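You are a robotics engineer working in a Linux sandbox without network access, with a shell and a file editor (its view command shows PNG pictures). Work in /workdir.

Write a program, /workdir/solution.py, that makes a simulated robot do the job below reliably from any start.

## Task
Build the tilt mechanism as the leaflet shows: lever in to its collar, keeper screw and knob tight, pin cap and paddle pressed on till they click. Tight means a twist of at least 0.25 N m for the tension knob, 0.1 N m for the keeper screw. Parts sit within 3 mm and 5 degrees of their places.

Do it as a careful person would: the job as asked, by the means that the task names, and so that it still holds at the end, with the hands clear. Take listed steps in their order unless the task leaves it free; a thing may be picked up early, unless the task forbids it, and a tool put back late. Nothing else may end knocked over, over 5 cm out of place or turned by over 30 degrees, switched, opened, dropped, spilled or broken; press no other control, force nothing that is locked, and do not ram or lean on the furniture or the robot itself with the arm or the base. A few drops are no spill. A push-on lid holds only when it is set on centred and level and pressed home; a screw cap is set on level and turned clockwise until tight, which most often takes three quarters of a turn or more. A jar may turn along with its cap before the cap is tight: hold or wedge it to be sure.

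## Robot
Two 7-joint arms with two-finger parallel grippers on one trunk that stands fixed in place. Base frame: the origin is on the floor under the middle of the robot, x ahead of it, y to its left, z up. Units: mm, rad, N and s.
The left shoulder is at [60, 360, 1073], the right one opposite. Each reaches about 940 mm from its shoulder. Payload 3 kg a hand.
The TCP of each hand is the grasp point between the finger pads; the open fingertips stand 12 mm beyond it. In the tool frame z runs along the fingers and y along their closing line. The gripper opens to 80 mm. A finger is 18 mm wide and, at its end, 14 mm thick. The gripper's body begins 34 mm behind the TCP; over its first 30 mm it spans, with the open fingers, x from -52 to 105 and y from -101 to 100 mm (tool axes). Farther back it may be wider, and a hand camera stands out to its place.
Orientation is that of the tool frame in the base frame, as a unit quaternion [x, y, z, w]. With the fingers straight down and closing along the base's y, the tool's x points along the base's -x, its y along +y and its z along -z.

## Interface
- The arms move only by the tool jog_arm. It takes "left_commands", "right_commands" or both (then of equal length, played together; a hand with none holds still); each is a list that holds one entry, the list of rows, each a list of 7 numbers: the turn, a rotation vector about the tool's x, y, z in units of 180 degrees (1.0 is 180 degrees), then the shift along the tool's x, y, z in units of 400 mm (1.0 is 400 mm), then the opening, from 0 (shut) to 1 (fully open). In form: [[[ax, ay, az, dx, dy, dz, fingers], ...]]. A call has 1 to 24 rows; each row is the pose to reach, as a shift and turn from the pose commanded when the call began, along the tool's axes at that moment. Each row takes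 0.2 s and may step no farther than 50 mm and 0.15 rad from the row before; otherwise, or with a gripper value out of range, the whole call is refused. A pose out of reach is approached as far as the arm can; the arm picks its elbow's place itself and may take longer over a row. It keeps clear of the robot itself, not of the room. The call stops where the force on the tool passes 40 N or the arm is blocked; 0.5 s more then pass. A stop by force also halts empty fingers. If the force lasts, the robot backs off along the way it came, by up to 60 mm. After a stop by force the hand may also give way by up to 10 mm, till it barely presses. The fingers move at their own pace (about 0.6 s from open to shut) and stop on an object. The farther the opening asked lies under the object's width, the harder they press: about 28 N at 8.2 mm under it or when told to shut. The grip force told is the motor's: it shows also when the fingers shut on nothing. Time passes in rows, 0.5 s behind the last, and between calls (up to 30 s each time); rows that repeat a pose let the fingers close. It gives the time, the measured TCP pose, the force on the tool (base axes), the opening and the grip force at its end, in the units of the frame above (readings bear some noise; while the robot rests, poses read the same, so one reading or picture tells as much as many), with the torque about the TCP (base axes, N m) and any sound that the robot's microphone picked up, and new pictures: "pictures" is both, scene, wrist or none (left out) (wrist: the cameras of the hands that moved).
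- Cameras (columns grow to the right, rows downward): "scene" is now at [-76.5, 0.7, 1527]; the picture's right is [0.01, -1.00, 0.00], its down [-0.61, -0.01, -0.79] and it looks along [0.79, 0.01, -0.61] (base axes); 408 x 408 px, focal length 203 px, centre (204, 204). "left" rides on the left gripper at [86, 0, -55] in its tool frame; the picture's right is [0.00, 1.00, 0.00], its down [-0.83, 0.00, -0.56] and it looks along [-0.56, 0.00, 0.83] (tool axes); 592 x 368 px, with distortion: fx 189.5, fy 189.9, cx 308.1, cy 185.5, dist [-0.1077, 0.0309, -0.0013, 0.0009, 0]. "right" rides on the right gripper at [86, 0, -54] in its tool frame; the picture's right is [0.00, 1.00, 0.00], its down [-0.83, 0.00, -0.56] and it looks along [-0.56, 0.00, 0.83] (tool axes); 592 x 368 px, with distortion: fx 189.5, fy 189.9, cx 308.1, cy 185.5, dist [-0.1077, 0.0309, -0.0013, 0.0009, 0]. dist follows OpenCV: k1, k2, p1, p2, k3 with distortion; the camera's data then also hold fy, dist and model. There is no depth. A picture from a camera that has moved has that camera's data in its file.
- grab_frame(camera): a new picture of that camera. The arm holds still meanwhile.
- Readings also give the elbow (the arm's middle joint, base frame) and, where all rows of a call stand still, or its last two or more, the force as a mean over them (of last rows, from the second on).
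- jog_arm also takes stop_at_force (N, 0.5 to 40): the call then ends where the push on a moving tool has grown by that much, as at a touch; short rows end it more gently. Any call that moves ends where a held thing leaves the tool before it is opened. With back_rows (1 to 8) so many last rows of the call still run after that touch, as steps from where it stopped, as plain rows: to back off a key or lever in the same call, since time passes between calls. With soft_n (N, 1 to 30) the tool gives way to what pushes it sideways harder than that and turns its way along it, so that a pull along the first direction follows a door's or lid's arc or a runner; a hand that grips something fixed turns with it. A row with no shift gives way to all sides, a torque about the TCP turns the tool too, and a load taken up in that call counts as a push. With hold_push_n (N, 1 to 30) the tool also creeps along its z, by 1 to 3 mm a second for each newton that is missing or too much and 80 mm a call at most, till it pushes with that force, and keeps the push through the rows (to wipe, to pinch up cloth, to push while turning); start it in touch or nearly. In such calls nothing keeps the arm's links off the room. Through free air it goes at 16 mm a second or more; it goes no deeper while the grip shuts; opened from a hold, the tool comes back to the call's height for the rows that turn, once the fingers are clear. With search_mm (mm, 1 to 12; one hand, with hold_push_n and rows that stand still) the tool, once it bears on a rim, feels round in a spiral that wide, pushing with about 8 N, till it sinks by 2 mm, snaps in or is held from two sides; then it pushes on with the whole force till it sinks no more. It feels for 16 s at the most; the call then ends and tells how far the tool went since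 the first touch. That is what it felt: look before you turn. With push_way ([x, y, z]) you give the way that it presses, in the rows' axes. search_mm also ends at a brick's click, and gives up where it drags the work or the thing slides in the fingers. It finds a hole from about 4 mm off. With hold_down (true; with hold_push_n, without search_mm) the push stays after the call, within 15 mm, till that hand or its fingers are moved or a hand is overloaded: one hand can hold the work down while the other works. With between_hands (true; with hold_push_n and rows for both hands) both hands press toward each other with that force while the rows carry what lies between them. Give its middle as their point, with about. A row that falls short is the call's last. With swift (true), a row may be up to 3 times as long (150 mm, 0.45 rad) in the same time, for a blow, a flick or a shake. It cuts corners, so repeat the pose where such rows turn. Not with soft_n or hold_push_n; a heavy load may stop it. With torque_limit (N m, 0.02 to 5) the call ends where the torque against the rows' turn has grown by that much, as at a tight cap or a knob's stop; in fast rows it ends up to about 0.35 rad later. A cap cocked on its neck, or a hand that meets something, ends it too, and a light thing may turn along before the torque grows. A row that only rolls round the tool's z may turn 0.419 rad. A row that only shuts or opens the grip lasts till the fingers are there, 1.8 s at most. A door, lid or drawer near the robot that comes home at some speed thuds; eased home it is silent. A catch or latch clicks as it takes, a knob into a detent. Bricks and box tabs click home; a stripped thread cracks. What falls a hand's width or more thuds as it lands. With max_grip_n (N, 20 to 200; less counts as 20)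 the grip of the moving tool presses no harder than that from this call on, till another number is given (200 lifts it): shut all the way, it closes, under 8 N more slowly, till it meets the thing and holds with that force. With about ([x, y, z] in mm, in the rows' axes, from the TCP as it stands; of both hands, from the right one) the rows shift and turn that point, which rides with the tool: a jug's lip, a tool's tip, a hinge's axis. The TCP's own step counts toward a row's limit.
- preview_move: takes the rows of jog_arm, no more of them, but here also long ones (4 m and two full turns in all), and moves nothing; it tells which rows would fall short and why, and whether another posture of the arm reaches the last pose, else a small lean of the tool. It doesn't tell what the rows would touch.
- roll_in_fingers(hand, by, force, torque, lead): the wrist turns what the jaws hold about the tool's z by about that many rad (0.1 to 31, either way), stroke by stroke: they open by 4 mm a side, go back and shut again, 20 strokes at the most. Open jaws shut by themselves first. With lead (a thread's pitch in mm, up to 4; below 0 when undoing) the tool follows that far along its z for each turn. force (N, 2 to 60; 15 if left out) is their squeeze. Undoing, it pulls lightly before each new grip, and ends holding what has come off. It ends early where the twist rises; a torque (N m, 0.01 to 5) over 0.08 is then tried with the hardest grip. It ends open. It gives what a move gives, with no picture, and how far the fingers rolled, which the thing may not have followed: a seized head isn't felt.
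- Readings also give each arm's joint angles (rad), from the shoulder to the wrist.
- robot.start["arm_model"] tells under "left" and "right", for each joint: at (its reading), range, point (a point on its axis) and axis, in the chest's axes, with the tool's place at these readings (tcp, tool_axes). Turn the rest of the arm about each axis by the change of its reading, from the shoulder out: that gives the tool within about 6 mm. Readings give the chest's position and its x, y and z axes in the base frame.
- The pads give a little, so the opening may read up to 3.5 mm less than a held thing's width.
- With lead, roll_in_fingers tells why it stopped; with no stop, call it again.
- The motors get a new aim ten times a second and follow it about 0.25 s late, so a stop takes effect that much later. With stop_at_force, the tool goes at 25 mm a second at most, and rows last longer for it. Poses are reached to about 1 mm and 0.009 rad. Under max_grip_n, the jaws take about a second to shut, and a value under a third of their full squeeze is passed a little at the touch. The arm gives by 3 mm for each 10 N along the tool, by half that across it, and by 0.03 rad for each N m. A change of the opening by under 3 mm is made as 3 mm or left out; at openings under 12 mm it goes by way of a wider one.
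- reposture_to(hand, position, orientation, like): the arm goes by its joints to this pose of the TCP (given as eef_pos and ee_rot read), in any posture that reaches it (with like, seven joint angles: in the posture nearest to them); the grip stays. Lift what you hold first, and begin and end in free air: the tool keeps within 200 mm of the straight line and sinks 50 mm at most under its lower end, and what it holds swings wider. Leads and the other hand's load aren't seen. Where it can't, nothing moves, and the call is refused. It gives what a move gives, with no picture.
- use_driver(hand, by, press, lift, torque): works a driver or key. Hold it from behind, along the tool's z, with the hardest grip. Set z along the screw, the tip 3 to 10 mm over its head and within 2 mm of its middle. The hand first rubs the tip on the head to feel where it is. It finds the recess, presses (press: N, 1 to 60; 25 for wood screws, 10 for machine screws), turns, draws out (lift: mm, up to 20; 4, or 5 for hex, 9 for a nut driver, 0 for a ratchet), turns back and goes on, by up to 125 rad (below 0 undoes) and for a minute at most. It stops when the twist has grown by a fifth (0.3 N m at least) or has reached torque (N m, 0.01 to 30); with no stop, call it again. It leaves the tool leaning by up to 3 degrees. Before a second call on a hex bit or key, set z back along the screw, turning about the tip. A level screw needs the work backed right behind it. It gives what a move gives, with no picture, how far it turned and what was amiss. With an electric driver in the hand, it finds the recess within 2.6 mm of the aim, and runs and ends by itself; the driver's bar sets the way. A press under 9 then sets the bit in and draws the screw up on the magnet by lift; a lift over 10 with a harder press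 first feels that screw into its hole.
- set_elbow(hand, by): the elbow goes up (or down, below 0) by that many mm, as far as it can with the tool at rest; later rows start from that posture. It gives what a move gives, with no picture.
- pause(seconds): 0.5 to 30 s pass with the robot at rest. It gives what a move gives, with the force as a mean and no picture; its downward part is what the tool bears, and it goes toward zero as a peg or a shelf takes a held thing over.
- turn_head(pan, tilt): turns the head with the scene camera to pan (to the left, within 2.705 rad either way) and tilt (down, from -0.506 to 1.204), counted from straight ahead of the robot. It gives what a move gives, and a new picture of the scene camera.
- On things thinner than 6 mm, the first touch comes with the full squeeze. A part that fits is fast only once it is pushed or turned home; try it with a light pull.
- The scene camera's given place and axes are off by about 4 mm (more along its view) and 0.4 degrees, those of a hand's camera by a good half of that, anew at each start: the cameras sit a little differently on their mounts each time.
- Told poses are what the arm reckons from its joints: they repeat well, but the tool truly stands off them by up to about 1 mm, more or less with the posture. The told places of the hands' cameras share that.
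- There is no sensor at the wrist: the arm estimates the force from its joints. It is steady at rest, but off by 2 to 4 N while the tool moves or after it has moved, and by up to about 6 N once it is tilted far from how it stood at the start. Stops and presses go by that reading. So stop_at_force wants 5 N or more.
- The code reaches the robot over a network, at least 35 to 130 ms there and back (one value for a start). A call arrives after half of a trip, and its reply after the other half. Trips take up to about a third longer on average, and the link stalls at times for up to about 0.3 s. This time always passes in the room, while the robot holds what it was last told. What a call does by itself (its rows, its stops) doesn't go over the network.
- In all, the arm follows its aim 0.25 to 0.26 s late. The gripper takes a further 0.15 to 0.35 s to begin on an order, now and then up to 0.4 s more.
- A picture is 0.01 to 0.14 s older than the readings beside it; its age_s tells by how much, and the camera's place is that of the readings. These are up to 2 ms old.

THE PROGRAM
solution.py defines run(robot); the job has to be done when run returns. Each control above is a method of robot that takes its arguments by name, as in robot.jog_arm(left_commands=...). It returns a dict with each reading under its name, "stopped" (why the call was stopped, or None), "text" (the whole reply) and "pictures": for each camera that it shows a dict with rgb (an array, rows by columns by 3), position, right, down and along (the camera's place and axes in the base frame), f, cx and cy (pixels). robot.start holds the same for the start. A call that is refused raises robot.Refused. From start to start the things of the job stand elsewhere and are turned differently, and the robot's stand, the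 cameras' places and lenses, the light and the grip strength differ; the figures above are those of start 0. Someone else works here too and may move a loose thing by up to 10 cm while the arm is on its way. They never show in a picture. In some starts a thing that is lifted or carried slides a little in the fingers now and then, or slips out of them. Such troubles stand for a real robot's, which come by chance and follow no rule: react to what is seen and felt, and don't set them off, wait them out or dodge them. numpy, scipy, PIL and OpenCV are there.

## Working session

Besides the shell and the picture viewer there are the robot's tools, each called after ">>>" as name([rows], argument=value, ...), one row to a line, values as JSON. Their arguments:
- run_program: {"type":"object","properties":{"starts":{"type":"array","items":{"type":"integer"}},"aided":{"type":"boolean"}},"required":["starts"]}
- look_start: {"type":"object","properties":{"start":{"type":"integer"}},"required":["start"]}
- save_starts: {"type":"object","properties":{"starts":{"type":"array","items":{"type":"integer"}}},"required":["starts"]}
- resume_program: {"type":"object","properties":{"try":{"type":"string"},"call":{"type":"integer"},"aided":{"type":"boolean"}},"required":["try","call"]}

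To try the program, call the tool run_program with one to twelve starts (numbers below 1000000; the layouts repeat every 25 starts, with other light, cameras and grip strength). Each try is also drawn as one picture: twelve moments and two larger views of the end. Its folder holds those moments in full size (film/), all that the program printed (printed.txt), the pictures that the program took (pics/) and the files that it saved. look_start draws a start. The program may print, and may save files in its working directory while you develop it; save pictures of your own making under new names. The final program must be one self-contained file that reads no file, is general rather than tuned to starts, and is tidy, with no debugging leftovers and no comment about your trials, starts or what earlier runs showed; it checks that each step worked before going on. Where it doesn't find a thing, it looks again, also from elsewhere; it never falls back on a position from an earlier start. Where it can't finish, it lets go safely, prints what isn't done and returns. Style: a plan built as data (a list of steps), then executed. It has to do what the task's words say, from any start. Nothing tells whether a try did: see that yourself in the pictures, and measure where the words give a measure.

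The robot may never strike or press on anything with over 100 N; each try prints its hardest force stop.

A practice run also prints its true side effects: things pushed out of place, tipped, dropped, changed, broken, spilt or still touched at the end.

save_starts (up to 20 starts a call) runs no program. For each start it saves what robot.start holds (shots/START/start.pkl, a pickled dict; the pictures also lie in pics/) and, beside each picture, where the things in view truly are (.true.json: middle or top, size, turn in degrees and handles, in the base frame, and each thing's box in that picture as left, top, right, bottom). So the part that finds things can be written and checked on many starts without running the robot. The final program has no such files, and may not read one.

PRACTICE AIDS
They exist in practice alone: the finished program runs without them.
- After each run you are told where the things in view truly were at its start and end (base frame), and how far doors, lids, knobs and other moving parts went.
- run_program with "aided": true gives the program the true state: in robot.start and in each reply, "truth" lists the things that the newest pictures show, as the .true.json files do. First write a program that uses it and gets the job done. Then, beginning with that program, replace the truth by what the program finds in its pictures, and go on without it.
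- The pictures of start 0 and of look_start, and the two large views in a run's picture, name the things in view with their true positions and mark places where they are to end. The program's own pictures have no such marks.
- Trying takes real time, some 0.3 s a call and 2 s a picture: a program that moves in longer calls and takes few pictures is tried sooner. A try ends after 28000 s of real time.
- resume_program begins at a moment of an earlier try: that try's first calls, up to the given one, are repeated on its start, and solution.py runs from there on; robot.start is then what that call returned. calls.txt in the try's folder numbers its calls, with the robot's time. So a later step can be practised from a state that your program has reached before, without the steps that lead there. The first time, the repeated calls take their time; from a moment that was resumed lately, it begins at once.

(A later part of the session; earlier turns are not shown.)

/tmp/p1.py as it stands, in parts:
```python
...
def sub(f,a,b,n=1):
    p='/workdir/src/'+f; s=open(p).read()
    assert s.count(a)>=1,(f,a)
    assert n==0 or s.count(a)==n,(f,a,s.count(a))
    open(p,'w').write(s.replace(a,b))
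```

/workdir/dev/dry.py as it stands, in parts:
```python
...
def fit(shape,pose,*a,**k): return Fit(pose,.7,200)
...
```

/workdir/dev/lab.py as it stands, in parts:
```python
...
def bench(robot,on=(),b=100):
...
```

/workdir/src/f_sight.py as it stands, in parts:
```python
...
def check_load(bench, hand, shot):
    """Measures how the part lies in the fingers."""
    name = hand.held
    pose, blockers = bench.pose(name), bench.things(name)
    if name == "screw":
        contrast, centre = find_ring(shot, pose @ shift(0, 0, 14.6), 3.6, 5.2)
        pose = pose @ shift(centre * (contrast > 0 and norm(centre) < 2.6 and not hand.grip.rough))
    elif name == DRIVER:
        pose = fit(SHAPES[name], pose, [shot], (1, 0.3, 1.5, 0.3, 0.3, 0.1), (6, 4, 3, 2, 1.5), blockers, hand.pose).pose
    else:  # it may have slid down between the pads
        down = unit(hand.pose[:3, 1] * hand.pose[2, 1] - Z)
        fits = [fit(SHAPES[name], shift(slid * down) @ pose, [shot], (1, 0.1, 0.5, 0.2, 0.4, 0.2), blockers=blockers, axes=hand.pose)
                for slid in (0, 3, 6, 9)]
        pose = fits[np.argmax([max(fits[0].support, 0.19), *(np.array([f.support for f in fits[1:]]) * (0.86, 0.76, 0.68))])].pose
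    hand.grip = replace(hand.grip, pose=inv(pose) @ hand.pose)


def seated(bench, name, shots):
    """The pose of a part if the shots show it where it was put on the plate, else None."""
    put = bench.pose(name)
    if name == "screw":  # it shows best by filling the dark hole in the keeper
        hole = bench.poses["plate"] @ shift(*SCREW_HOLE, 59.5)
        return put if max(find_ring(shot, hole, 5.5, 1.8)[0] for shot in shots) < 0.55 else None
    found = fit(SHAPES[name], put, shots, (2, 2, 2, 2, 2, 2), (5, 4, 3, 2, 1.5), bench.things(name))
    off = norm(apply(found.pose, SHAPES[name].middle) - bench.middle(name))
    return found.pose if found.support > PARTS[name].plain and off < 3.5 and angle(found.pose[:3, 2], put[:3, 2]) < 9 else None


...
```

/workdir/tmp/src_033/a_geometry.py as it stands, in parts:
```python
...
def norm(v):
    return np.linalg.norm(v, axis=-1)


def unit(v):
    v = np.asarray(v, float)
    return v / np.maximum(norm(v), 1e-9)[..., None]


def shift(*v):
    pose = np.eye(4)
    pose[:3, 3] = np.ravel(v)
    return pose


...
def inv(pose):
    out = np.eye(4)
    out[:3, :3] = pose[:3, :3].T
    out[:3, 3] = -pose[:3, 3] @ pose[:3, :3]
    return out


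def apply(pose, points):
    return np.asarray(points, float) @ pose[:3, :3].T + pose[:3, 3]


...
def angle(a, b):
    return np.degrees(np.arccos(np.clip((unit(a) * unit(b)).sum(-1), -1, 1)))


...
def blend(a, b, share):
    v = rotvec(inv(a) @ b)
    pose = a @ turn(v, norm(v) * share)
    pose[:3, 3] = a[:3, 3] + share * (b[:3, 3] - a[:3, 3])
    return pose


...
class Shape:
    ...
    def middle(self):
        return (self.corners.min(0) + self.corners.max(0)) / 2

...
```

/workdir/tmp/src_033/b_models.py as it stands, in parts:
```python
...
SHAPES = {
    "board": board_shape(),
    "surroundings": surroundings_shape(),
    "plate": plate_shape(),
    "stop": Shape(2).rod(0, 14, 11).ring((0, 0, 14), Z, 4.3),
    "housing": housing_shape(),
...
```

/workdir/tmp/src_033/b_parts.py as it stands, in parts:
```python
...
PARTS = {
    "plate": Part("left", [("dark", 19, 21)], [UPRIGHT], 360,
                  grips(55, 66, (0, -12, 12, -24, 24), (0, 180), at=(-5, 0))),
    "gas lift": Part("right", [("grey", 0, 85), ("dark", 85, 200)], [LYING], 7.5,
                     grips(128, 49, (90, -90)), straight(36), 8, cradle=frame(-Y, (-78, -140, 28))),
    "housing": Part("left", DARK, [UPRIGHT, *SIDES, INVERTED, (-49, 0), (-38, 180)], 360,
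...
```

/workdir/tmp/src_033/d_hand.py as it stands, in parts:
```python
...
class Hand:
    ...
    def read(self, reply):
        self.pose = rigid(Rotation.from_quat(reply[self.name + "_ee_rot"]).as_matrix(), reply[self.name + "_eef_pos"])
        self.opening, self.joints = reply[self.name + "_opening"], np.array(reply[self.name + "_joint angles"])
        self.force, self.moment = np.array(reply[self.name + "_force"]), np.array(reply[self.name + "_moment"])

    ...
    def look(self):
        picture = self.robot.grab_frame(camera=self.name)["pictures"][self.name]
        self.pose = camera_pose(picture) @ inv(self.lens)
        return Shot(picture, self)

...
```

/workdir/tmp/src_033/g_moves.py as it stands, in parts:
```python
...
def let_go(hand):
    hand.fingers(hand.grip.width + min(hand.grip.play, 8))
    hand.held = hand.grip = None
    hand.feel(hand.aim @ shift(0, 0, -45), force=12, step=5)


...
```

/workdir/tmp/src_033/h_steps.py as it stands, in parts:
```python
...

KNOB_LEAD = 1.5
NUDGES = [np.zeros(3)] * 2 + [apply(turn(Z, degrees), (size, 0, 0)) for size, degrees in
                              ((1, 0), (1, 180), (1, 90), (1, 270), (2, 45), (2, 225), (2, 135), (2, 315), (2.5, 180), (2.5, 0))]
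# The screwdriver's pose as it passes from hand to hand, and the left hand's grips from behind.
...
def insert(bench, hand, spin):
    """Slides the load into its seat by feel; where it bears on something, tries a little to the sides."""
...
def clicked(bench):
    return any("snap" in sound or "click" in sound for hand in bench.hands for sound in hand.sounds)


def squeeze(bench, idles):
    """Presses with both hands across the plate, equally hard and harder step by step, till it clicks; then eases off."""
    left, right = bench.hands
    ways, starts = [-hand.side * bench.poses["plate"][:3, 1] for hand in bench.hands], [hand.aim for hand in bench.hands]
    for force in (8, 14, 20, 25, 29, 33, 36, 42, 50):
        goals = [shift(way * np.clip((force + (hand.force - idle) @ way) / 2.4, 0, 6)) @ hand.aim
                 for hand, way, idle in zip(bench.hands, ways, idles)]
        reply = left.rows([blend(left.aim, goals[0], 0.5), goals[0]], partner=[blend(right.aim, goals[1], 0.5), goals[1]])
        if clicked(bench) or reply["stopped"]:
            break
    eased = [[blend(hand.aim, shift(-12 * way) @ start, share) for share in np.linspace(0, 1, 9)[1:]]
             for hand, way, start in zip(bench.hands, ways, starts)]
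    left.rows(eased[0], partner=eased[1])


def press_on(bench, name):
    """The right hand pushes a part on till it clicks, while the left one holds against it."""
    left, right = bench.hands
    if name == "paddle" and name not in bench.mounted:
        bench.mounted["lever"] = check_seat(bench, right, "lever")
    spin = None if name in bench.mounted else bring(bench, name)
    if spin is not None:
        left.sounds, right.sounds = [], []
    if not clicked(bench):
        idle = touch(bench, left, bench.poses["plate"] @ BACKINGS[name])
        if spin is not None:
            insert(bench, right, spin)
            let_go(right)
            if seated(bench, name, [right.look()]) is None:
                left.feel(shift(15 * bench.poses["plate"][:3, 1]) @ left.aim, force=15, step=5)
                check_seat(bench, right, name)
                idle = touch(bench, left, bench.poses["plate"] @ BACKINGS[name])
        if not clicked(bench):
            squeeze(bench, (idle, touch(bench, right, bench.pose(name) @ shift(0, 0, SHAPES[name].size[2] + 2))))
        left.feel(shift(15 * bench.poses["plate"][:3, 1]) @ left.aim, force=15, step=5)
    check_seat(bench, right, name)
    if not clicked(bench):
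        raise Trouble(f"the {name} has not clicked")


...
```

```bash
cd /workdir && cat src/d_hand.py src/b_parts.py
```

```text
# ---------------------------------------------------------------- arms

class Arm:
    """The kinematics of one arm, for many postures at once."""

    def __init__(self, model, chest):
        self.at, self.limits = np.array(model["at"]), np.array(model["range"])
        self.limits[3, 0] = max(self.limits[3, 0], 0.5)
        self.axes, self.points = unit(model["axis"]) @ chest[:3, :3].T, apply(chest, model["point"])
        self.tool = chest @ rigid(np.transpose(model["tool_axes"]), model["tcp"])
        self.cross = np.array([np.cross(np.eye(3), axis) for axis in self.axes])

    def forward(self, joints):
        """The tool's poses, and the joints' axes and points."""
        n = len(joints)
        rotation, origin = np.tile(np.eye(3), (n, 1, 1)), np.zeros((n, 3))
        axes, points = np.zeros((n, 7, 3)), np.zeros((n, 7, 3))
        for j, k in enumerate(self.cross):
            t = (joints[:, j] - self.at[j])[:, None, None]
            axes[:, j], points[:, j] = rotation @ self.axes[j], rotation @ self.points[j] + origin
            rotation = rotation @ (np.eye(3) + np.sin(t) * k + (1 - np.cos(t)) * (k @ k))
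            origin = points[:, j] - rotation @ self.points[j]
        poses = np.tile(np.eye(4), (n, 1, 1))
        poses[:, :3, :3], poses[:, :3, 3] = rotation, origin
        return poses @ self.tool, axes, points

    def solve(self, goals, seeds, rounds=30):
        """Joint angles for the goals, found from the seeds, and whether each goal is reached."""
        joints = np.array(np.broadcast_to(seeds, (len(goals), 7)), float)
        low, high = self.limits[:, 0] + 0.04, self.limits[:, 1] - 0.04
        for _ in range(rounds):
            poses, axes, points = self.forward(joints)
            error = np.c_[(goals[:, :3, 3] - poses[:, :3, 3]) / 300,
                          np.radians(rotvec(goals[:, :3, :3] @ poses[:, :3, :3].transpose(0, 2, 1)))]
            if norm(error).max() < 1e-3:
                break
            jacobian = np.concatenate([np.cross(axes, poses[:, None, :3, 3] - points) / 300, axes], 2).transpose(0, 2, 1)
            ease = np.tile([1, 1, 0.35, 1, 1, 1, 1], (len(goals), 1))
            for _ in range(2):
                eased = (jacobian * ease[:, None]).transpose(0, 2, 1)
                step = (eased @ np.linalg.solve(jacobian @ eased + 1e-3 * np.eye(6), error[..., None]))[..., 0]
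                ease = ease * ~(((joints <= low) & (step < 0)) | ((joints >= high) & (step > 0)))
            step *= np.minimum(1, 0.4 / np.maximum(np.abs(step).max(1), 1e-9))[:, None]
            joints = np.clip(joints + step, low, high)
        return joints, norm(error) < 4e-3

    def links(self, joints):
        """Points along the forearm and the wrist of each posture; the arm is about 60 mm thick around them."""
        points = self.forward(joints)[2]
        return np.stack([points[:, 3] + share * (points[:, 4] - points[:, 3]) for share in np.linspace(0.2, 1, 7)], 1)

    def awkward(self, joints):
        room = np.minimum(joints - self.limits[:, 0], self.limits[:, 1] - joints)
        cost = (np.maximum(1 - room / 0.45, 0) ** 2).sum(1) * 4 + np.maximum(np.abs(joints[:, 2]) - 0.3, 0) * 2
        return cost + 0.1 * np.abs(joints[:, 6]) + 0.2 * np.abs(joints[:, 4]) + 0.4 * np.maximum(1.4 - joints[:, 3], 0)

    def strain(self, goals):
        """For each goal how awkward its easiest posture is (infinite if there is none), and that posture."""
        goals = np.array(goals)
        seeds = [(0.2, 0.4, 0.1, 1.6, 0, 1.1, roll) for roll in (0.4, -2.2)]
        joints, reached = self.solve(np.concatenate([goals] * len(seeds)), np.repeat(seeds, len(goals), 0))
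        cost = np.where(reached, self.awkward(joints), np.inf).reshape(len(seeds), -1)
        return cost.min(0), joints.reshape(len(seeds), -1, 7)[cost.argmin(0), np.arange(len(goals))]


class Hand:
    """One arm's gripper and camera, and the plain motions."""

    shapes = {}

    def __init__(self, robot, name):
        self.robot, self.name, self.side = robot, name, 1 if name == "left" else -1
        chest = rigid(np.transpose(robot.start["chest axes"]), robot.start["chest position"])
        self.arm = Arm(robot.start["arm_model"][name], chest)
        self.mount, self.wood = np.zeros(6), np.array([185.0, 157, 117])
        self.other = None
        self.held = self.move = self.grip = None  # the part in the fingers, the move planned for it, and the grip as measured
        self.lost = False  # whether the robot has told of a loss since the fingers last moved
        self.sounds, self.barred = [], []  # barred: poses that the hand failed to get to
        self.read(robot.start)
        self.aim, self.asked = self.pose, min(self.opening, 80)  # what the robot was last told
        self.doubt = np.zeros(2)  # the variance of the aim's place and turn, in units of that of one reading
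        self.lens = inv(self.pose) @ camera_pose(robot.start["pictures"][name])

    def read(self, reply):
        self.pose = rigid(Rotation.from_quat(reply[self.name + "_ee_rot"]).as_matrix(), reply[self.name + "_eef_pos"])
        self.opening, self.joints = reply[self.name + "_opening"], np.array(reply[self.name + "_joint angles"])
        self.force, self.moment = np.array(reply[self.name + "_force"]), np.array(reply[self.name + "_moment"])

    def call(self, control, **arguments):
        try:
            reply = getattr(self.robot, control)(**arguments)
        except self.robot.Refused as refusal:
            raise Trouble(f"the robot refused a call: {refusal}") from refusal
        self.read(reply)
        self.other.read(reply)
        self.lost |= "left the tool" in (reply["stopped"] or "")
        self.sounds += [line for line in reply["text"].splitlines() if line.startswith("heard")]
        return reply

    def work(self, control, **arguments):
        """Calls one of the controls that move the hand by themselves."""
        reply = self.call(control, hand=self.name, **arguments)
        self.aim, self.doubt = self.pose, np.ones(2)
        return reply

    @property
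    def drift(self):
        """How far the upper arm has wandered round its own axis."""
        return abs(self.joints[2])

    def reposture(self, goal):
        self.work("reposture_to", position=goal[:3, 3].tolist(), like=self.arm.strain([goal])[1][0].tolist(),
                  orientation=Rotation.from_matrix(goal[:3, :3]).as_quat().tolist())

    def shape(self, opening=None):
        key = int(round(self.opening if opening is None else opening))
        if key not in self.shapes:
            self.shapes[key] = gripper_shape(key)
            self.shapes[key].front = copy.copy(self.shapes[key])
            self.shapes[key].front.solids = self.shapes[key].solids[:5]
        return self.shapes[key]

    def look(self):
        picture = self.robot.grab_frame(camera=self.name)["pictures"][self.name]
        self.pose = camera_pose(picture) @ inv(self.lens)
        return Shot(picture, self)

    def rows(self, poses, openings=None, partner=None, **options):
        """Runs through the poses, one a row, till they are done or a call is stopped. partner: the other hand's."""
        jobs = [(self, poses, openings or [self.asked] * len(poses))]
        jobs += [(self.other, partner, [self.other.asked] * len(poses))] if partner else []
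        for first in range(0, len(poses), 24):
            commands, last = {}, min(first + 24, len(poses)) - 1
            for hand, goals, widths in jobs:
                steps = [inv(hand.aim) @ goal for goal in goals[first:last + 1]]
                rows = [[*(rotvec(step) / 180), *(step[:3, 3] / 400), np.clip(width / 80, 0, 1)]
                        for step, width in zip(steps, widths[first:])]
                commands[hand.name + "_commands"] = [np.array(rows).tolist()]
            reply = self.call("jog_arm", **commands, **options)
            row = re.search(r"row (\d+)", reply["stopped"] or "")
            for hand, goals, widths in jobs:
                hand.asked = widths[last]
                hand.track([hand.aim, *goals[first:last + 1]][:int(row[1]) + 1 if row else None], reply["stopped"])
            if reply["stopped"] or self.short_of(poses[last]):
                break
        return reply

    def track(self, poses, stopped):
        """Rows count from the commanded pose, which is not told: reckons it from the rows run and the readings."""
        a, b = poses[-2:]
        way, moved = b[:3, 3] - a[:3, 3], apart(poses[0], b)
        self.aim = blend(a, b, np.clip((self.pose - a)[:3, 3] @ way / (way @ way + 0.01), -3, 1)) if stopped else b
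        self.doubt += (bool(stopped) + self.doubt[1] * (moved / 100) ** 2 + 0.02, 0.002)
        if self.short_of(self.aim) or norm(rotvec(inv(self.aim) @ self.pose)) > 1.5 + 3 * norm(self.moment):
            self.aim, self.doubt = self.pose, np.ones(2)
        elif moved > 2 and norm(self.force) < 4.5:
            gain = self.doubt / (self.doubt + 1)
            place = blend(self.aim, self.pose, gain[0])[:3, 3]
            self.aim, self.doubt = blend(self.aim, self.pose, gain[1]), self.doubt * (1 - gain)
            self.aim[:3, 3] = place

    def route(self, goals, step=40, degrees=7.5, start=None):
        """Rows along straight lines through the goals."""
        poses, last = [], self.aim if start is None else start
        for goal in goals:
            n = max(norm(goal[:3, 3] - last[:3, 3]) / step, norm(rotvec(inv(last) @ goal)) / degrees) - 1e-6
            poses += [blend(last, goal, share) for share in np.linspace(0, 1, int(np.ceil(n)) + 1)[1:]]
            last = goal
        return poses

    def sweep(self, start, goal, joints):
        """Rows along a straight line, the wrist rolling the way that its joints allow; the last joints, or None."""
        leaning = swing(start[:3, 2], goal[:3, 2])
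        lean, roll = rotvec(leaning), heading(inv(leaning @ start) @ goal)
        rolls = np.array([roll, roll - 360 * np.sign(roll)])

        def between(roll, share):
            pose = turn(lean, norm(lean) * share) @ start @ turn(Z, roll * share)
            pose[:3, 3] = start[:3, 3] + share * (goal[:3, 3] - start[:3, 3])
            return pose

        cost, misses = np.abs(rolls) / 360, np.zeros(2)
        for share in np.linspace(0, 1, 9):
            joints, reached = self.arm.solve(np.array([between(r, share) for r in rolls]), joints, 14)
            cost, misses = cost + self.arm.awkward(joints) * (1 if share == 1 else 0.3), misses + ~reached
        best = (cost + 20 * misses).argmin()
        n = int(max(norm(goal[:3, 3] - start[:3, 3]) / 30, (norm(lean) + abs(rolls[best])) / 8)) + 1
        return [between(rolls[best], share) for share in np.linspace(0, 1, n + 1)[1:]], None if misses[best] else joints[best]

    def line(self, *goals, step=40, rest=0, **options):
        return self.rows(self.route(goals, step) + [goals[-1]] * rest or [goals[-1]], **options)

    def miss(self, goal):
        return apart(self.pose, goal)

    def short_of(self, goal):
        """Whether the tool is farther from the goal than the arm's give explains."""
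        return self.miss(goal) > 5 + 0.5 * norm(self.force)

    def feel(self, *goals, force=6, step=2):
        """Goes slowly through the goals; tells whether a touch or a loss stopped it."""
        return bool(self.line(*goals, step=step, stop_at_force=force)["stopped"])

    def fingers(self, opening):
        if abs(min(opening, 80) - self.asked) > 0.5:
            self.rows([self.aim] * 3, [min(opening, 80)] * 3)
            self.lost = False

    def bears(self, grip):
        """Whether the load is still there, with the opening that the grip should have."""
        return not self.lost and max(grip.width - grip.doubt - 4.5, 0.8) < self.opening < grip.width + 3

    def pinches(self):
        """Whether anything at all is left between the fingers."""
        return self.bears(self.grip) or self.opening > self.grip.squeeze + 2.5


# ---------------------------------------------------------------- the parts: how they look, lie, are held and go in

@dataclass(eq=False)
class Grip:
    pose: np.ndarray  # the tool in the part's frame
    width: float
    cost: float = 0
    rough: bool = False  # good only for moving the part to a better place
    doubt: float = 0  # how much narrower than width the part may turn out between the fingers
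    play: float = 12  # how much wider the fingers stand as they come down
    squeeze: float = 0  # the opening asked to hold the part
    hand: str = None  # the only hand that may use it


@dataclass
class Part:
    hand: str
    paints: list  # colours, each with the range of z that has it
    rests: list  # how it may lie: the slope of its z and its spin about it; the proper way comes first
    spin: float  # it is the same when turned about its z by this much
    grips: list
    way: list = ()  # the shifts from its seat through which it goes in
    home: float = 3  # how far short of the way's last point it may stop
    plain: float = 0.3  # the least share of its edges that shows when it is in its seat
    cradle: np.ndarray = None  # where the board keeps it
    pace: float = 2  # its step into the seat, in mm a row
    push: float = 9  # the force at which it counts as held up on its way in
    stray: tuple = (1, 1, 0)  # how far it may be off along the seat's axes when it is held up

    @cached_property
    def turns(self):
        return np.array([turn(Z, degrees) for degrees in np.arange(0, 360, self.spin)])


def grips(z, width, pitches, spins=(0,), at=(0, 0), x=0, back=0, cost=0, **kind):
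    """Grips across a part at the height z, the first pitch and spin being the best. Pitch 0 is from its top."""
    return [Grip(shift(*at, z) @ turn(Z, spin) @ turn(Y, pitch) @ DOWN @ shift(x, 0, -back), width,
                 cost + 0.7 * i + 0.1 * j, **kind) for i, pitch in enumerate(pitches) for j, spin in enumerate(spins)]


def any_way(name, closing, width, centres, backs=(9,), xs=(0,)):
    """Rough grips from all round a closing line; of each kind of value the first is the best."""
    hand, cloud = gripper_shape(width + 7), SHAPES[name].cloud
    found = [Grip(shift(centre) @ swing(Y, sign * unit(closing)) @ turn(Y, pitch) @ DOWN @ shift(x, 0, -back), width, AWKWARD + i + j + k, True, 2, 7)
             for (i, centre), (j, back), (k, x) in itertools.product(*map(enumerate, (centres, backs, xs)))
             for sign in (1, -1)[:1 + (PARTS[name].spin == 360)] for pitch in range(0, 360, 15)]
    return [grip for grip in found if hand.distance(apply(inv(grip.pose), cloud)).min() > 1]


def along(*heights):
    return np.outer(heights, Z)


def straight(start, end=0):
    return [(0, 0, start), (0, 0, end)]


def lowest(name, pose):
    return apply(pose, SHAPES[name].corners)[:, 2].min()


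def grounded(name, pose, height):
    return shift(0, 0, height - lowest(name, pose)) @ pose


def resting(name, slope, spin):
    """The pose of a part that lies on a floor at the origin."""
    pose = turn(Y, 90 - slope) @ turn(Z, spin)
    return grounded(name, shift(-apply(pose, SHAPES[name].middle)) @ pose, 0)


DRIVER = "screwdriver"
AWKWARD = 7  # grips of this cost are the last resort
UPRIGHT, LYING, INVERTED, SIDES = (90, 0), (0, 0), (-90, 0), [(0, 90), (0, -90), (0, 180)]
DARK, GREY = [("dark", 0, 999)], [("grey", 0, 999)]
SOFT = {"squeeze": 18.8, "doubt": 2}
TUMBLED = (45, -45, 60, -60, 90, -90, 135, -135)

# In the order in which they are looked for: what is easy to tell comes first.
PARTS = {
    "plate": Part("left", [("dark", 19, 21)], [UPRIGHT], 360,
                  grips(55, 66, (0, -12, 12, -24, 24), (0, 180), at=(-5, 0))),
    "gas lift": Part("right", [("grey", 0, 85), ("dark", 85, 200)], [LYING], 7.5,
                     grips(128, 49, (90, -90)), straight(36), 8, cradle=frame(-Y, (-78, -140, 28))),
    "housing": Part("left", DARK, [UPRIGHT, *SIDES, INVERTED, (-49, 0), (-38, 180)], 360,
                    grips(66, 39, (0,), (90, 270, 75, 105, 255, 285), at=(SOCKET, 0))
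                    + grips(68, 39, (-15, -28, 15), (90, 270), at=(SOCKET, 0), cost=1)
                    + grips(68, 39, (0, -15, -28), (45, 135, 225, 315, 0, 180), at=(SOCKET, 0), cost=2, rough=True)
                    + grips(69, 39, TUMBLED[:4], (90, 270), at=(SOCKET, 0), cost=4), straight(68), plain=0.17),
    DRIVER: Part("right", [("red", 104, 126), ("dark", 126, 192)], [(4, 0)], 7.5,
                 grips(149, 33, (-107, -100), back=8, hand="right")
                 + grips(180, 33, (60, 50), back=8, hand="left") + grips(180, 33, (-60, -50), (180,), back=8, hand="left")),
    "paddle": Part("right", DARK, [LYING, (0, 90)], 180,
                   grips(12, 15, (90, 75), (0, 5, -5, 7, -7), back=9)
                   + grips(55, 42.6, (90, -90, 75, -75), back=8, cost=2, rough=True), straight(30), 12, 0.2),
    "lever": Part("right", DARK, [(-2, 0)], 7.5, grips(118, 7.6, (90, 75), back=6.5) + grips(118, 7.6, (90, -90), back=9.5, cost=2),
                  straight(86), 2, 0.4, stray=(2.8, 1.6, 0), cradle=frame(-Y, (-139, -80, 14))),
    "pin": Part("left", GREY, [(3, 0)], 15, grips(85, 15.8, (-50, -60, -70), x=-5.7, back=8.7)
                + grips(50, 7.8, (-90, 90), back=8, cost=2, rough=True), straight(90), 4, 0.35, stray=(2, 1.4, 0), cradle=frame(Y, (-134, 275.3, 14))),
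    "washer": Part("left", GREY, [UPRIGHT], 15, grips(11, 34.2, (0,)) + grips(13.4, 34.2, (0,), cost=2), straight(24), 6,
                   cradle=shift(-5, 325, 7)),
    "stop": Part("left", [("red", 0, 99)], [UPRIGHT, LYING], 7.5,
                 grips(15, 22, (0,), **SOFT) + grips(16.3, 22, (-15, -28, 15), cost=1, rough=True, **SOFT)
                 + grips(7, 22, (60, -60, 90), back=7, cost=3, rough=True, **SOFT), straight(50), 8),
    "cap": Part("right", [("orange", 0, 99)], [UPRIGHT, LYING, INVERTED], 15,
                grips(17, 16.8, (-28,)) + grips(16.5, 16.8, (0, -15, 15), cost=1, rough=True)
                + grips(11, 16.8, (-75, -60), back=9, cost=3) + grips(9, 16.8, (60, 90), back=9, cost=4, rough=True)
                + grips(-0.3, 16.8, (152, -152, 160, -160), cost=4, rough=True), straight(22), 6, 0.36),
    "keeper": Part("right", GREY, [UPRIGHT, *SIDES, INVERTED, (56, 0), (-54, 0)], 360,
                   grips(38, 25.3, (-10, -20, -30), (-90,), at=(-13.5, 0)) + grips(38, 25.3, (10, 20), (90,), at=(-13.5, 0), cost=2)
                   + grips(36, 15.2, (0, -20, 20), (0, 180), at=(-13.5, 0), cost=2, rough=True)
                   + grips(33, 25.3, (-60, 60, -90, 90), (-90, 90), at=(-13.5, 0), back=9, cost=4, rough=True),
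                   [(0, 1.5, 26), (0, 1.5, 9), (0, 0, 6), (0, 0, 0)], 2.6, 0.4, pace=1.2),
    "sleeve": Part("left", GREY, [UPRIGHT, LYING], 15,
                   grips(36, 46, (0, -15, -28, 15)) + grips(26, 46, TUMBLED, back=6, cost=3), straight(64), 8),
    "spring": Part("left", GREY, [UPRIGHT, LYING], 15,
                   grips(36, 34, (0, -15, -28, 15)) + grips(28, 34, TUMBLED, back=4, cost=3), straight(64), 2.5),
    "knob": Part("left", DARK, [UPRIGHT, LYING, INVERTED], 15,
                 grips(32, 52.5, (0,), doubt=2) + grips(34, 52.5, (-15, -28, 15), cost=1, rough=True, doubt=2)
                 + grips(28, 52.5, TUMBLED, back=7, cost=3, rough=True, doubt=2), straight(20, 10), 2.5, 0.13),
    "screw": Part("right", [("speck", 0, 99)], [(14, 0), INVERTED], 15,
                  grips(13.4, 9.6, (76,), x=5.5, back=8.3)
                  + [grip for x in (0, 5, -5) for grip in grips(5, 4.7, (155, 180, 205), x=x, back=6.5, cost=2 + abs(x), rough=True)],
                  [(0.5, 0, 17), (0.5, 0, 10), (0, 0, 7.5)], 2, pace=0.8, push=6),
}

# For parts that have fallen awkwardly: the closing line, the width, and where the pads may lie.
ASIDE = (0, 5, -5)
for part_name, *pinch in [
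        ("gas lift", Y, 49, along(124, 108, 140), (2, 8)),
        ("housing", Y, 57.6, [(-30, 0, 30), (-30, 0, 14), (-30, 0, 42), (-55, 0, 30), (-6, 0, 30)], (2, 10)),
        ("housing", X, 39, [(SOCKET, 0, 68)], (4, 9)),
        ("housing", Z, 50.7, [(-4, 0, 25.3), (-4, 18, 25.3), (-4, -18, 25.3)], (4,)),
        (DRIVER, Y, 33, along(149, 175, 125), (8, 3)),
        ("paddle", Y, 15, along(12)),
        ("paddle", Y, 42.6, along(55)),
        ("paddle", X, 15.4, along(55, 68, 12), (2, 10)),
        ("lever", Y, 7.6, along(118, 95, 145, 60, 170, 35), (9.5,), ASIDE),
        ("pin", Y, 7.8, along(60, 40, 20), (9.5,), ASIDE),
        ("pin", Y, 15.8, along(85), (9,), ASIDE),
        ("stop", Y, 22, along(7, 11), (9,), ASIDE),
        ("cap", Y, 16.8, along(9, 13, 4), (9,), ASIDE),
        ("keeper", Y, 15.2, [(-13.5, 0, 30)], (4, 10), ASIDE),
        ("keeper", X, 25.3, [(-13.5, 0, 33)], (9,), ASIDE),
        ("sleeve", Y, 46, along(26, 10), (4, 9)),
        ("spring", Y, 34, along(28, 11), (4, 9)),
        ("knob", Y, 52.5, along(28, 14), (4, 9)),
        ("screw", Y, 9.6, along(13.4), (9.6,), ASIDE)]:
    PARTS[part_name].grips += any_way(part_name, *pinch)
```

```bash
cd /workdir && cat src/g_moves.py
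```

```text
# ---------------------------------------------------------------- choosing grips, picking up and setting down

@dataclass(eq=False)
class Place:
    """Where a part is taken or let go."""
    pose: np.ndarray
    shifts: np.ndarray  # from that pose to where the part comes from, in the base frame
    play: float  # how much wider than the part the fingers stand
    leans: tuple = (0,)  # how far the part may lean when it is let go, as shares of the angle at which it would fall over
    scoops: list = field(default_factory=list)  # further grips for the part as it lies here
    rated: dict = field(default_factory=dict)


@dataclass
class Move:
    cost: float
    hand: Hand
    name: str
    grip: Grip
    source: np.ndarray  # the part's pose, turned as the grip wants it
    target: Place


def on_floor(pose):
    return Place(pose, np.outer((0, 20, 50), Z), 12)


def in_seat(bench, name):
    seat, way = bench.seat(name), np.array(PARTS[name].way, float)
    return Place(seat, np.linspace(way[-1], way[0], 3) @ seat[:3, :3].T, 8)


def slid(tool, step):
    """The tool moved by as much of the step as lets the open fingers slide past what is between them."""
    return shift(step - tool[:3, 1] * (tool[:3, 1] @ step)) @ tool


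def leaning(name, pose, grip, share):
    """The part tipped so that the hand stands more upright, by a share of the angle at which it would fall over."""
    corners, middle = apply(pose, SHAPES[name].corners), apply(pose, SHAPES[name].middle)
    side, feet = unit((pose @ grip.pose)[:3, 2] * (1, 1, 0) + 1e-6 * X), corners[corners[:, 2] < corners[:, 2].min() + 1]
    edge = feet[(feet @ side).argmax()]
    degrees = share * np.clip(np.degrees(np.arctan2((edge - middle) @ side, middle[2] - edge[2])), 0, 56)
    return grounded(name, about(pose, edge, turn(np.cross(Z, side), degrees)), edge[2] + 0.22 * degrees)


def access(bench, hand, name, grip, place, cloud):
    """The cost of having a part in the grip at the place, and its pose there with the best of its turns."""
    if (hand, grip) not in place.rated:
        turned = [place.pose @ spin for spin in PARTS[name].turns]
        for share in place.leans:
            poses = [leaning(name, pose, grip, share) if share else pose for pose in turned]
            ways = [[slid(pose @ grip.pose, step) for step in place.shifts] for pose in poses]
            ways = [[way[0], way[0] @ shift(0, 0, -40), *way[1:]] for way in ways]
            slant = [grip.rough * 2 * (1 + way[0][2, 2] + 2 * abs(way[0][2, 1])) for way in ways]
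            best, cost = bench.rate(hand, ways, grip.width + min(place.play, grip.play), cloud, slant)
            place.rated[hand, grip] = cost + 4 * share, None if best is None else poses[best]
            if best is not None:
                break
    return place.rated[hand, grip]


def from_above(name, grip, place):
    """Whether the hand would come anywhere near from above."""
    return ((place.pose[2, :3] @ PARTS[name].turns[:, :3, :3]) @ grip.pose[:3, 2]).min() < 0.8 * place.leans[-1] - 0.2


def transfer(bench, hands, name, source, target, rough, cloud):
    """The cheapest move of a part from one place to another, or None."""
    best, same_side_up = None, (source.pose[2, :3] @ PARTS[name].turns[:, :3, :3] @ target.pose[2, :3]).max() > 0.8
    for grip, hand in itertools.product(sorted(PARTS[name].grips + source.scoops * int(same_side_up), key=lambda g: g.cost), hands):
        if best and best.cost < grip.cost + 1.5:
            break
        if grip.hand not in (None, hand.name):
            continue
        if grip.rough and not (rough and from_above(name, grip, source) and from_above(name, grip, target)):
            continue
        cost = grip.cost
        for place in sorted((source, target), key=lambda p: -len(p.rated)):
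            cost += access(bench, hand, name, grip, place, cloud)[0] if cost < np.inf else 0
        if cost < (best.cost if best else np.inf):
            best = Move(cost, hand, name, grip, source.rated[hand, grip][1], target)
    return best


def scoops(bench, name, cloud):
    """Rough grips on a small part from whichever side has room; it may turn as the fingers close."""
    pose, shape, hand, found = bench.poses[name], SHAPES[name], bench.left, []
    corners, cloud = apply(pose, shape.corners), cloud[norm(cloud - pose[:3, 3]) < 330]
    centre = (corners.min(0) + corners.max(0)) / 2
    for yaw, pitch, x in itertools.product(range(0, 360, 15), (0, -15, 15, -30, 30, -45), (0, 4, -4, 7, -7)):
        tool = turn(Z, yaw) @ turn(Y, pitch) @ DOWN
        across = (corners - centre) @ tool[:3, 1]
        width = np.ptp(across)
        tool = shift(centre) @ tool @ shift(x, (across.min() + across.max()) / 2, -9.6)
        rise = max(1 - bench.headroom(hand.shape(width + 8), tool), 0)
        tool = shift(0, 0, rise) @ tool
        room = min(gap(hand.shape(width + 8), shift(0, 0, up) @ tool, cloud) for up in (0, 20))
        if rise < 0.15 * np.ptp(corners[:, 2]) and room > 1 and hand.shape(width + 8).distance(apply(inv(tool), corners)).min() > 1:
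            cost = 2 + abs(pitch) / 15 + abs(x) / 4 + 2 * width / shape.size.min() + 4 / (room + 1)
            found.append(Grip(inv(pose) @ tool, width, cost, True, width - shape.size.min() / 2, 8 + 4 * (room > 4)))
    return sorted(found, key=lambda grip: grip.cost)[:80]


def free_spots(bench, name):
    """Spots that are free and away from the work; roomy, near ones on the side of the part's hand come first."""
    spots = apply(bench.board, list(itertools.product(range(-150, 61, 10), range(-550, 551, 10), [0])))
    spots[:, 2] = floor(bench.board, spots)
    radius = np.ptp(apply(resting(name, *PARTS[name].rests[0]), SHAPES[name].corners), axis=0)[:2].min() / 2
    room = np.minimum(cKDTree(bench.points(name)[:, :2]).query(spots[:, :2])[0], np.abs(beyond(bench.board, spots)) + 15) - radius
    across = np.maximum(-bench.hand_for(name).side * spots[:, 1] + spots[:, 0] - 760, 0)
    merit = np.minimum(room, 70) - 0.08 * norm(spots - bench.middle(name)) - 0.5 * across
    merit[(room < 24) | (norm(spots - (bench.board @ WORK)[:3, 3]) < 190 + radius)] = -np.inf
    for _ in range(6):
        if merit.max() > -np.inf:
            spot = spots[merit.argmax()]
            merit[norm(spots - spot) < 60] = -np.inf
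            yield spot


def free_poses(bench, name, spot, rests):
    """The poses in which a part can lie at the spot."""
    shape, cloud = SHAPES[name], bench.points(name)
    for rest in rests:
        for yaw in range(0, 1 if PARTS[name].spin < 180 and abs(rest[0]) == 90 else 360, 30):
            pose = shift(spot) @ turn(Z, yaw) @ resting(name, *rest)
            if gap(shape, pose, cloud) > 15 and np.ptp(floor(bench.board, apply(pose, shape.corners), -4)) == 0:
                yield pose


def routes(bench, name, source, onward, poses, cloud):
    """Yields the cheapest first move of the routes that stop over at one, two, three of the poses; None where there is none."""
    own, stations, goals, rough = bench.hand_for(name), [on_floor(pose) for pose in poses], [(onward, 0)], False
    while True:
        reached = {}
        for station, (goal, rest) in itertools.product(stations, goals):
            move = station not in reached and transfer(bench, [own], name, station, goal or station, rough, cloud)
            if move:
                reached[station] = move.cost + rest
        goals = [(replace(station, leans=(0, 0.5, 0.8), rated={}), rest) for station, rest in sorted(reached.items(), key=lambda r: r[1])]
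        moves = ((transfer(bench, [own, own.other], name, source, goal, True, cloud), rest) for goal, rest in goals)
        moves = itertools.islice((replace(move, cost=move.cost + rest) for move, rest in moves if move), 6)
        yield min(moves, key=lambda move: move.cost, default=None)
        stations, rough = [station for station in stations if station not in reached], True


def stopover(bench, name, onward, cloud):
    """The first of the fewest moves after which a part's own hand can take it to the onward place; or None."""
    source = replace(on_floor(bench.poses[name]), scoops=scoops(bench, name, cloud) if SHAPES[name].size.max() < 60 else [])
    for place, hands, rough in [(source, bench.hands, True)] + [(onward, [bench.hand_for(name)], False)] * bool(onward):
        if not transfer(bench, hands, name, place, place, rough, cloud):
            return None
    proper, others = ([routes(bench, name, source, onward, free_poses(bench, name, spot, rests), cloud) for spot in free_spots(bench, name)]
                      for rests in (PARTS[name].rests[:1], PARTS[name].rests))
    return next(filter(None, map(next, proper + others[:3] * 3)), None)


def pick(bench, move):
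    """Looks once more from right above, takes the part and lifts it."""
    hand, name, grip = move.hand, move.name, move.grip
    bench.park(hand.other)
    bench.travel(hand, slid(move.source @ grip.pose, 50 * Z), grip.width + grip.play)
    found = Evidence([hand.look()], bench.board, bench.things(name)).refit(name, move.source)
    if found.support < 0.1:
        hand.barred.append(move.source @ grip.pose)
        raise Trouble(f"the {name} is no longer where it was")
    bench.poses[name], tool = found.pose, found.pose @ grip.pose
    bench.homes.setdefault(name, found.pose)
    hand.feel(slid(tool, 40 * Z), slid(tool, 8 * Z), step=5)
    hand.feel(tool)
    arrived = norm(hand.pose[:3, 3] - tool[:3, 3]) < 2.5
    if arrived:
        hand.fingers(grip.squeeze)
    if not (arrived and hand.bears(grip)):
        hand.barred.append(tool)
        hand.fingers(grip.width + grip.play)
        hand.feel(slid(hand.aim, 50 * Z), force=12, step=5)
        raise Trouble(f"the {hand.name} hand did not get hold of the {name}")
    x, _, z = (inv(tool) @ hand.pose)[:3, 3]
    hand.held, hand.move, hand.grip = name, replace(move, source=found.pose), replace(grip, pose=grip.pose @ shift(x, 0, z))
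    del bench.poses[name]
    hand.line(shift(0, 0, 25) @ hand.aim, step=6)
    if not hand.bears(grip):
        raise Trouble(f"the {name} did not stay in the {hand.name} hand")


def approach(bench, hand, place):
    """Carries the load to where its way into the place begins; returns the turn that it has there."""
    cost, pose = access(bench, hand, hand.held, hand.move.grip, replace(place, rated={}), bench.cloud(hand))
    if cost == np.inf:
        raise Trouble(f"there is no room to place the {hand.held}")
    bench.travel(hand, shift(place.shifts[-1]) @ pose @ hand.grip.pose)
    return inv(place.pose) @ pose


def let_go(hand):
    hand.fingers(hand.grip.width + min(hand.grip.play, 8))
    hand.held = hand.grip = None
    hand.feel(hand.aim @ shift(0, 0, -45), force=12, step=5)


def set_down(bench, hand, place):
    name = hand.held
    spin = approach(bench, hand, replace(place, shifts=place.shifts[:2]))
    check_load(bench, hand, hand.look())
    hand.feel(shift(0, 0, -4) @ place.pose @ spin @ hand.grip.pose, force=10 if name == "plate" else 5)
    bench.poses[name] = place.pose
    let_go(hand)


def movable(bench, *but):
    return [name for name in ("stop", "housing", "cap", "spring", "sleeve", "knob", "keeper", "screw", "paddle")
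            if name in bench.poses and name not in but]


def direct_move(bench, name, target, hands, gone=()):
    """The move that takes a part straight to the target if the things named in gone were away, or None."""
    return transfer(bench, hands, name, on_floor(bench.poses[name]), replace(target, rated={}), False, bench.points(name, *gone))


def next_move(bench, name, target, hands, gone=()):
    """The move that takes a part to the target, else one that brings it to a better place first; or None."""
    loose = bench.points(name, "plate", "board", *bench.mounted, *gone)
    if target and min(gap(SHAPES[name], shift(step) @ target.pose, loose) for step in target.shifts) < 2:
        return None
    direct = target and direct_move(bench, name, target, hands, gone)
    leans = PARTS[name].rests[0] == UPRIGHT and 6 < angle(bench.poses[name][:3, 2], Z) < 45
    if direct and not leans:
        return direct
    return stopover(bench, name, target and replace(target, rated={}), bench.points(name, *gone)) or direct


def in_the_way(bench, name, target, hands, waiting, planner):
    """The part without which, and without the nearer ones, the planner finds a move; or None."""
    ends = [bench.middle(name)] + ([target.pose[:3, 3]] if target else [])
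    others = sorted(movable(bench, name, *waiting), key=lambda other: norm(bench.middle(other) - ends).min())[:4]
    return next((other for i, other in enumerate(others) if planner(bench, name, target, hands, others[:i + 1])), None)


def fetch(bench, name, target=None, waiting=()):
    """Takes a part in a grip that suits the target or, without one, some free place; returns the move.

    Where no grip does, the part or its neighbours are moved first.
    """
    for _ in range(6):
        locate(bench, name)
        hands = bench.hands if name == "plate" else [bench.hand_for(name)]
        move, blocker = next_move(bench, name, target, hands), None
        if not move or (target and move.grip.cost >= AWKWARD):
            blocker = in_the_way(bench, name, target, hands, waiting, direct_move if move else next_move)
        if blocker and (not move or next_move(bench, blocker, None, ())):
            set_aside(bench, blocker, (name, *waiting))
            continue
        if not move:
            break
        pick(bench, move)
        if not target or move.target.pose is target.pose:
            return move
        set_down(bench, move.hand, move.target)
    raise Trouble(f"there is no way to take the {name}")


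def set_aside(bench, name, waiting=()):
    move = fetch(bench, name, waiting=waiting)
    set_down(bench, move.hand, move.target)
```

```bash
cd /workdir && cat > /tmp/e1.py <<'EOF'
exec(open('/tmp/p1.py').read())
sub('h_steps.py','''def squeeze(bench, idles):
    """Presses with both hands across the plate, equally hard and harder step by step, till it clicks; then eases off."""
    left, right = bench.hands
    ways, starts = [-hand.side * bench.poses["plate"][:3, 1] for hand in bench.hands], [hand.aim for hand in bench.hands]
    for force in (8, 14, 20, 25, 29, 33, 36, 42, 50):
''','''def squeeze(bench, idles):
    """Presses with both hands across the plate, equally hard and harder step by step, till it clicks; then eases off."""
    left, right = bench.hands
    ways = [-hand.side * bench.poses["plate"][:3, 1] for hand in bench.hands]
    forces, out = (PRESSES[:5], 0) if right.held else (PRESSES, 12)
    for force in forces:
''')
sub('h_steps.py','''    eased = [[blend(hand.aim, shift(-12 * way) @ start, share) for share in np.linspace(0, 1, 9)[1:]]
             for hand, way, start in zip(bench.hands, ways, starts)]
''','''    eased = [[shift(share * ((hand.pose - hand.aim)[:3, 3] - out * way)) @ hand.aim for share in np.linspace(0, 1, 9)[1:]]
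             for hand, way in zip(bench.hands, ways)]
''')
sub('h_steps.py','''KNOB_LEAD = 1.5
''','''KNOB_LEAD = 1.5
PRESSES = (8, 14, 20, 25, 29, 33, 36, 42, 50)
''')
sub('h_steps.py','''            insert(bench, right, spin)
            let_go(right)
            if seated(bench, name, [right.look()]) is None:
''','''            own = right.force
            insert(bench, right, spin)
            if name == "cap" and not clicked(bench):  # let go too early, it may spring off
                squeeze(bench, (idle, own))
            let_go(right)
            if not clicked(bench) and seated(bench, name, [right.look()]) is None:
''')
sub('f_sight.py','''    off = norm(apply(found.pose, SHAPES[name].middle) - bench.middle(name))
    return found.pose if found.support > PARTS[name].plain and off < 3.5 and angle(found.pose[:3, 2], put[:3, 2]) < 9 else None
''','''    off = (apply(inv(put) @ found.pose, SHAPES[name].middle) - SHAPES[name].middle) / (3.5, 3.5, 6 if name == "cap" else 3.5)
    return found.pose if found.support > PARTS[name].plain and norm(off) < 1 and angle(found.pose[:3, 2], put[:3, 2]) < 9 else None
''')
sub('f_sight.py','''    else:  # it may have slid down between the pads
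        down = unit(hand.pose[:3, 1] * hand.pose[2, 1] - Z)
        fits = [fit(SHAPES[name], shift(slid * down) @ pose, [shot], (1, 0.1, 0.5, 0.2, 0.4, 0.2), blockers=blockers, axes=hand.pose)
                for slid in (0, 3, 6, 9)]
        pose = fits[np.argmax([max(fits[0].support, 0.19), *(np.array([f.support for f in fits[1:]]) * (0.86, 0.76, 0.68))])].pose
''','''    else:  # it may have slid down between the pads; too little of the cap shows to tell
        down = unit(hand.pose[:3, 1] * hand.pose[2, 1] - Z)
        fits = [fit(SHAPES[name], shift(slid * down) @ pose, [shot], (1, 0.1, 0.5, 0.2, 0.4, 0.2), blockers=blockers, axes=hand.pose)
                for slid in ((0,) if name == "cap" else (0, 3, 6, 9))]
        merits = [max(fits[0].support, 0.19), *(found.support * share for found, share in zip(fits[1:], (0.86, 0.76, 0.68)))]
        pose = fits[np.argmax(merits)].pose
''')
EOF
python3 /tmp/e1.py && cat dev/dryall.sh && cat dev/build.sh && sh dev/build.sh && export OMP_NUM_THREADS=1 && time python3 dev/dry.py -v 0 | tail -30
```

```text
cd /workdir; export OMP_NUM_THREADS=1 OPENBLAS_NUM_THREADS=1
echo ${@:-$(seq 0 19)} | tr ' ' '\n' | xargs -P2 -n1 python3 dev/dry.py 2>&1 | sed 's/ calls [0-9]*//; s/ short 0//; s/ | paddle:r g[12] c[0-9.]*//; s/pin:l g2 c[0-9.]*//' | sort -n
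#!/bin/sh
# build.sh [extra files]: concatenates src/*.py and the extras into solution.py
cd /workdir; cat src/*.py "$@" > solution.py; python3 -m py_compile solution.py
bring the plate within reach of both hands    sim   30 cpu  1.2 ['plate:l g0 c-0.0']
calibrate the hand cameras on the plate       sim   34 cpu  2.7 []
set the rubber stop on its peg                sim   39 cpu  2.0 ['stop:l g0 c1.2']
lower the housing between the cheeks          sim   40 cpu  1.7 ['housing:l g11 c2.7']
push the pivot pin through                    sim   50 cpu  1.7 ['pin:l g1 c3.2']
press the pin cap on                          sim   88 cpu  3.3 ['cap:r g0 c2.4']
set the spring over the stud                  sim   45 cpu  2.0 ['spring:l g0 c0.3']
set the sleeve over the spring                sim   73 cpu  3.9 ['sleeve:l g0 c-0.2', 'sleeve:l g0 c0.3']
lay the washer on the spring                  sim   39 cpu  2.0 ['washer:l g0 c1.7']
screw the tension knob on tight               sim  202 cpu  1.6 ['knob:l g0 c-0.1']
push the lever in to its collar               sim   49 cpu  1.9 ['lever:r g0 c0.7']
set the keeper over the lever                 sim   45 cpu  1.7 ['keeper:r g0 c2.3']
set the keeper screw in its hole              sim  112 cpu  4.5 ['screw:r g999 c6.0', 'screw:r g0 c1.0']
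tighten the keeper screw                      sim  205 cpu  1.9 ['screwdriver:r g0 c0.5']
put the screwdriver back                      sim   43 cpu  1.1 []
press the paddle on                           sim   83 cpu  2.9 ['paddle:r g2 c1.5']
stand the gas lift in the socket              sim   45 cpu  3.3 ['gas lift:r g0 c0.5']
take the hands away                           sim    6 cpu  0.1 []
0 sim 1228 calls 512 pics 108 cpu 39 short 0 
real	0m40.891s
user	0m40.462s
sys	0m0.215s
```

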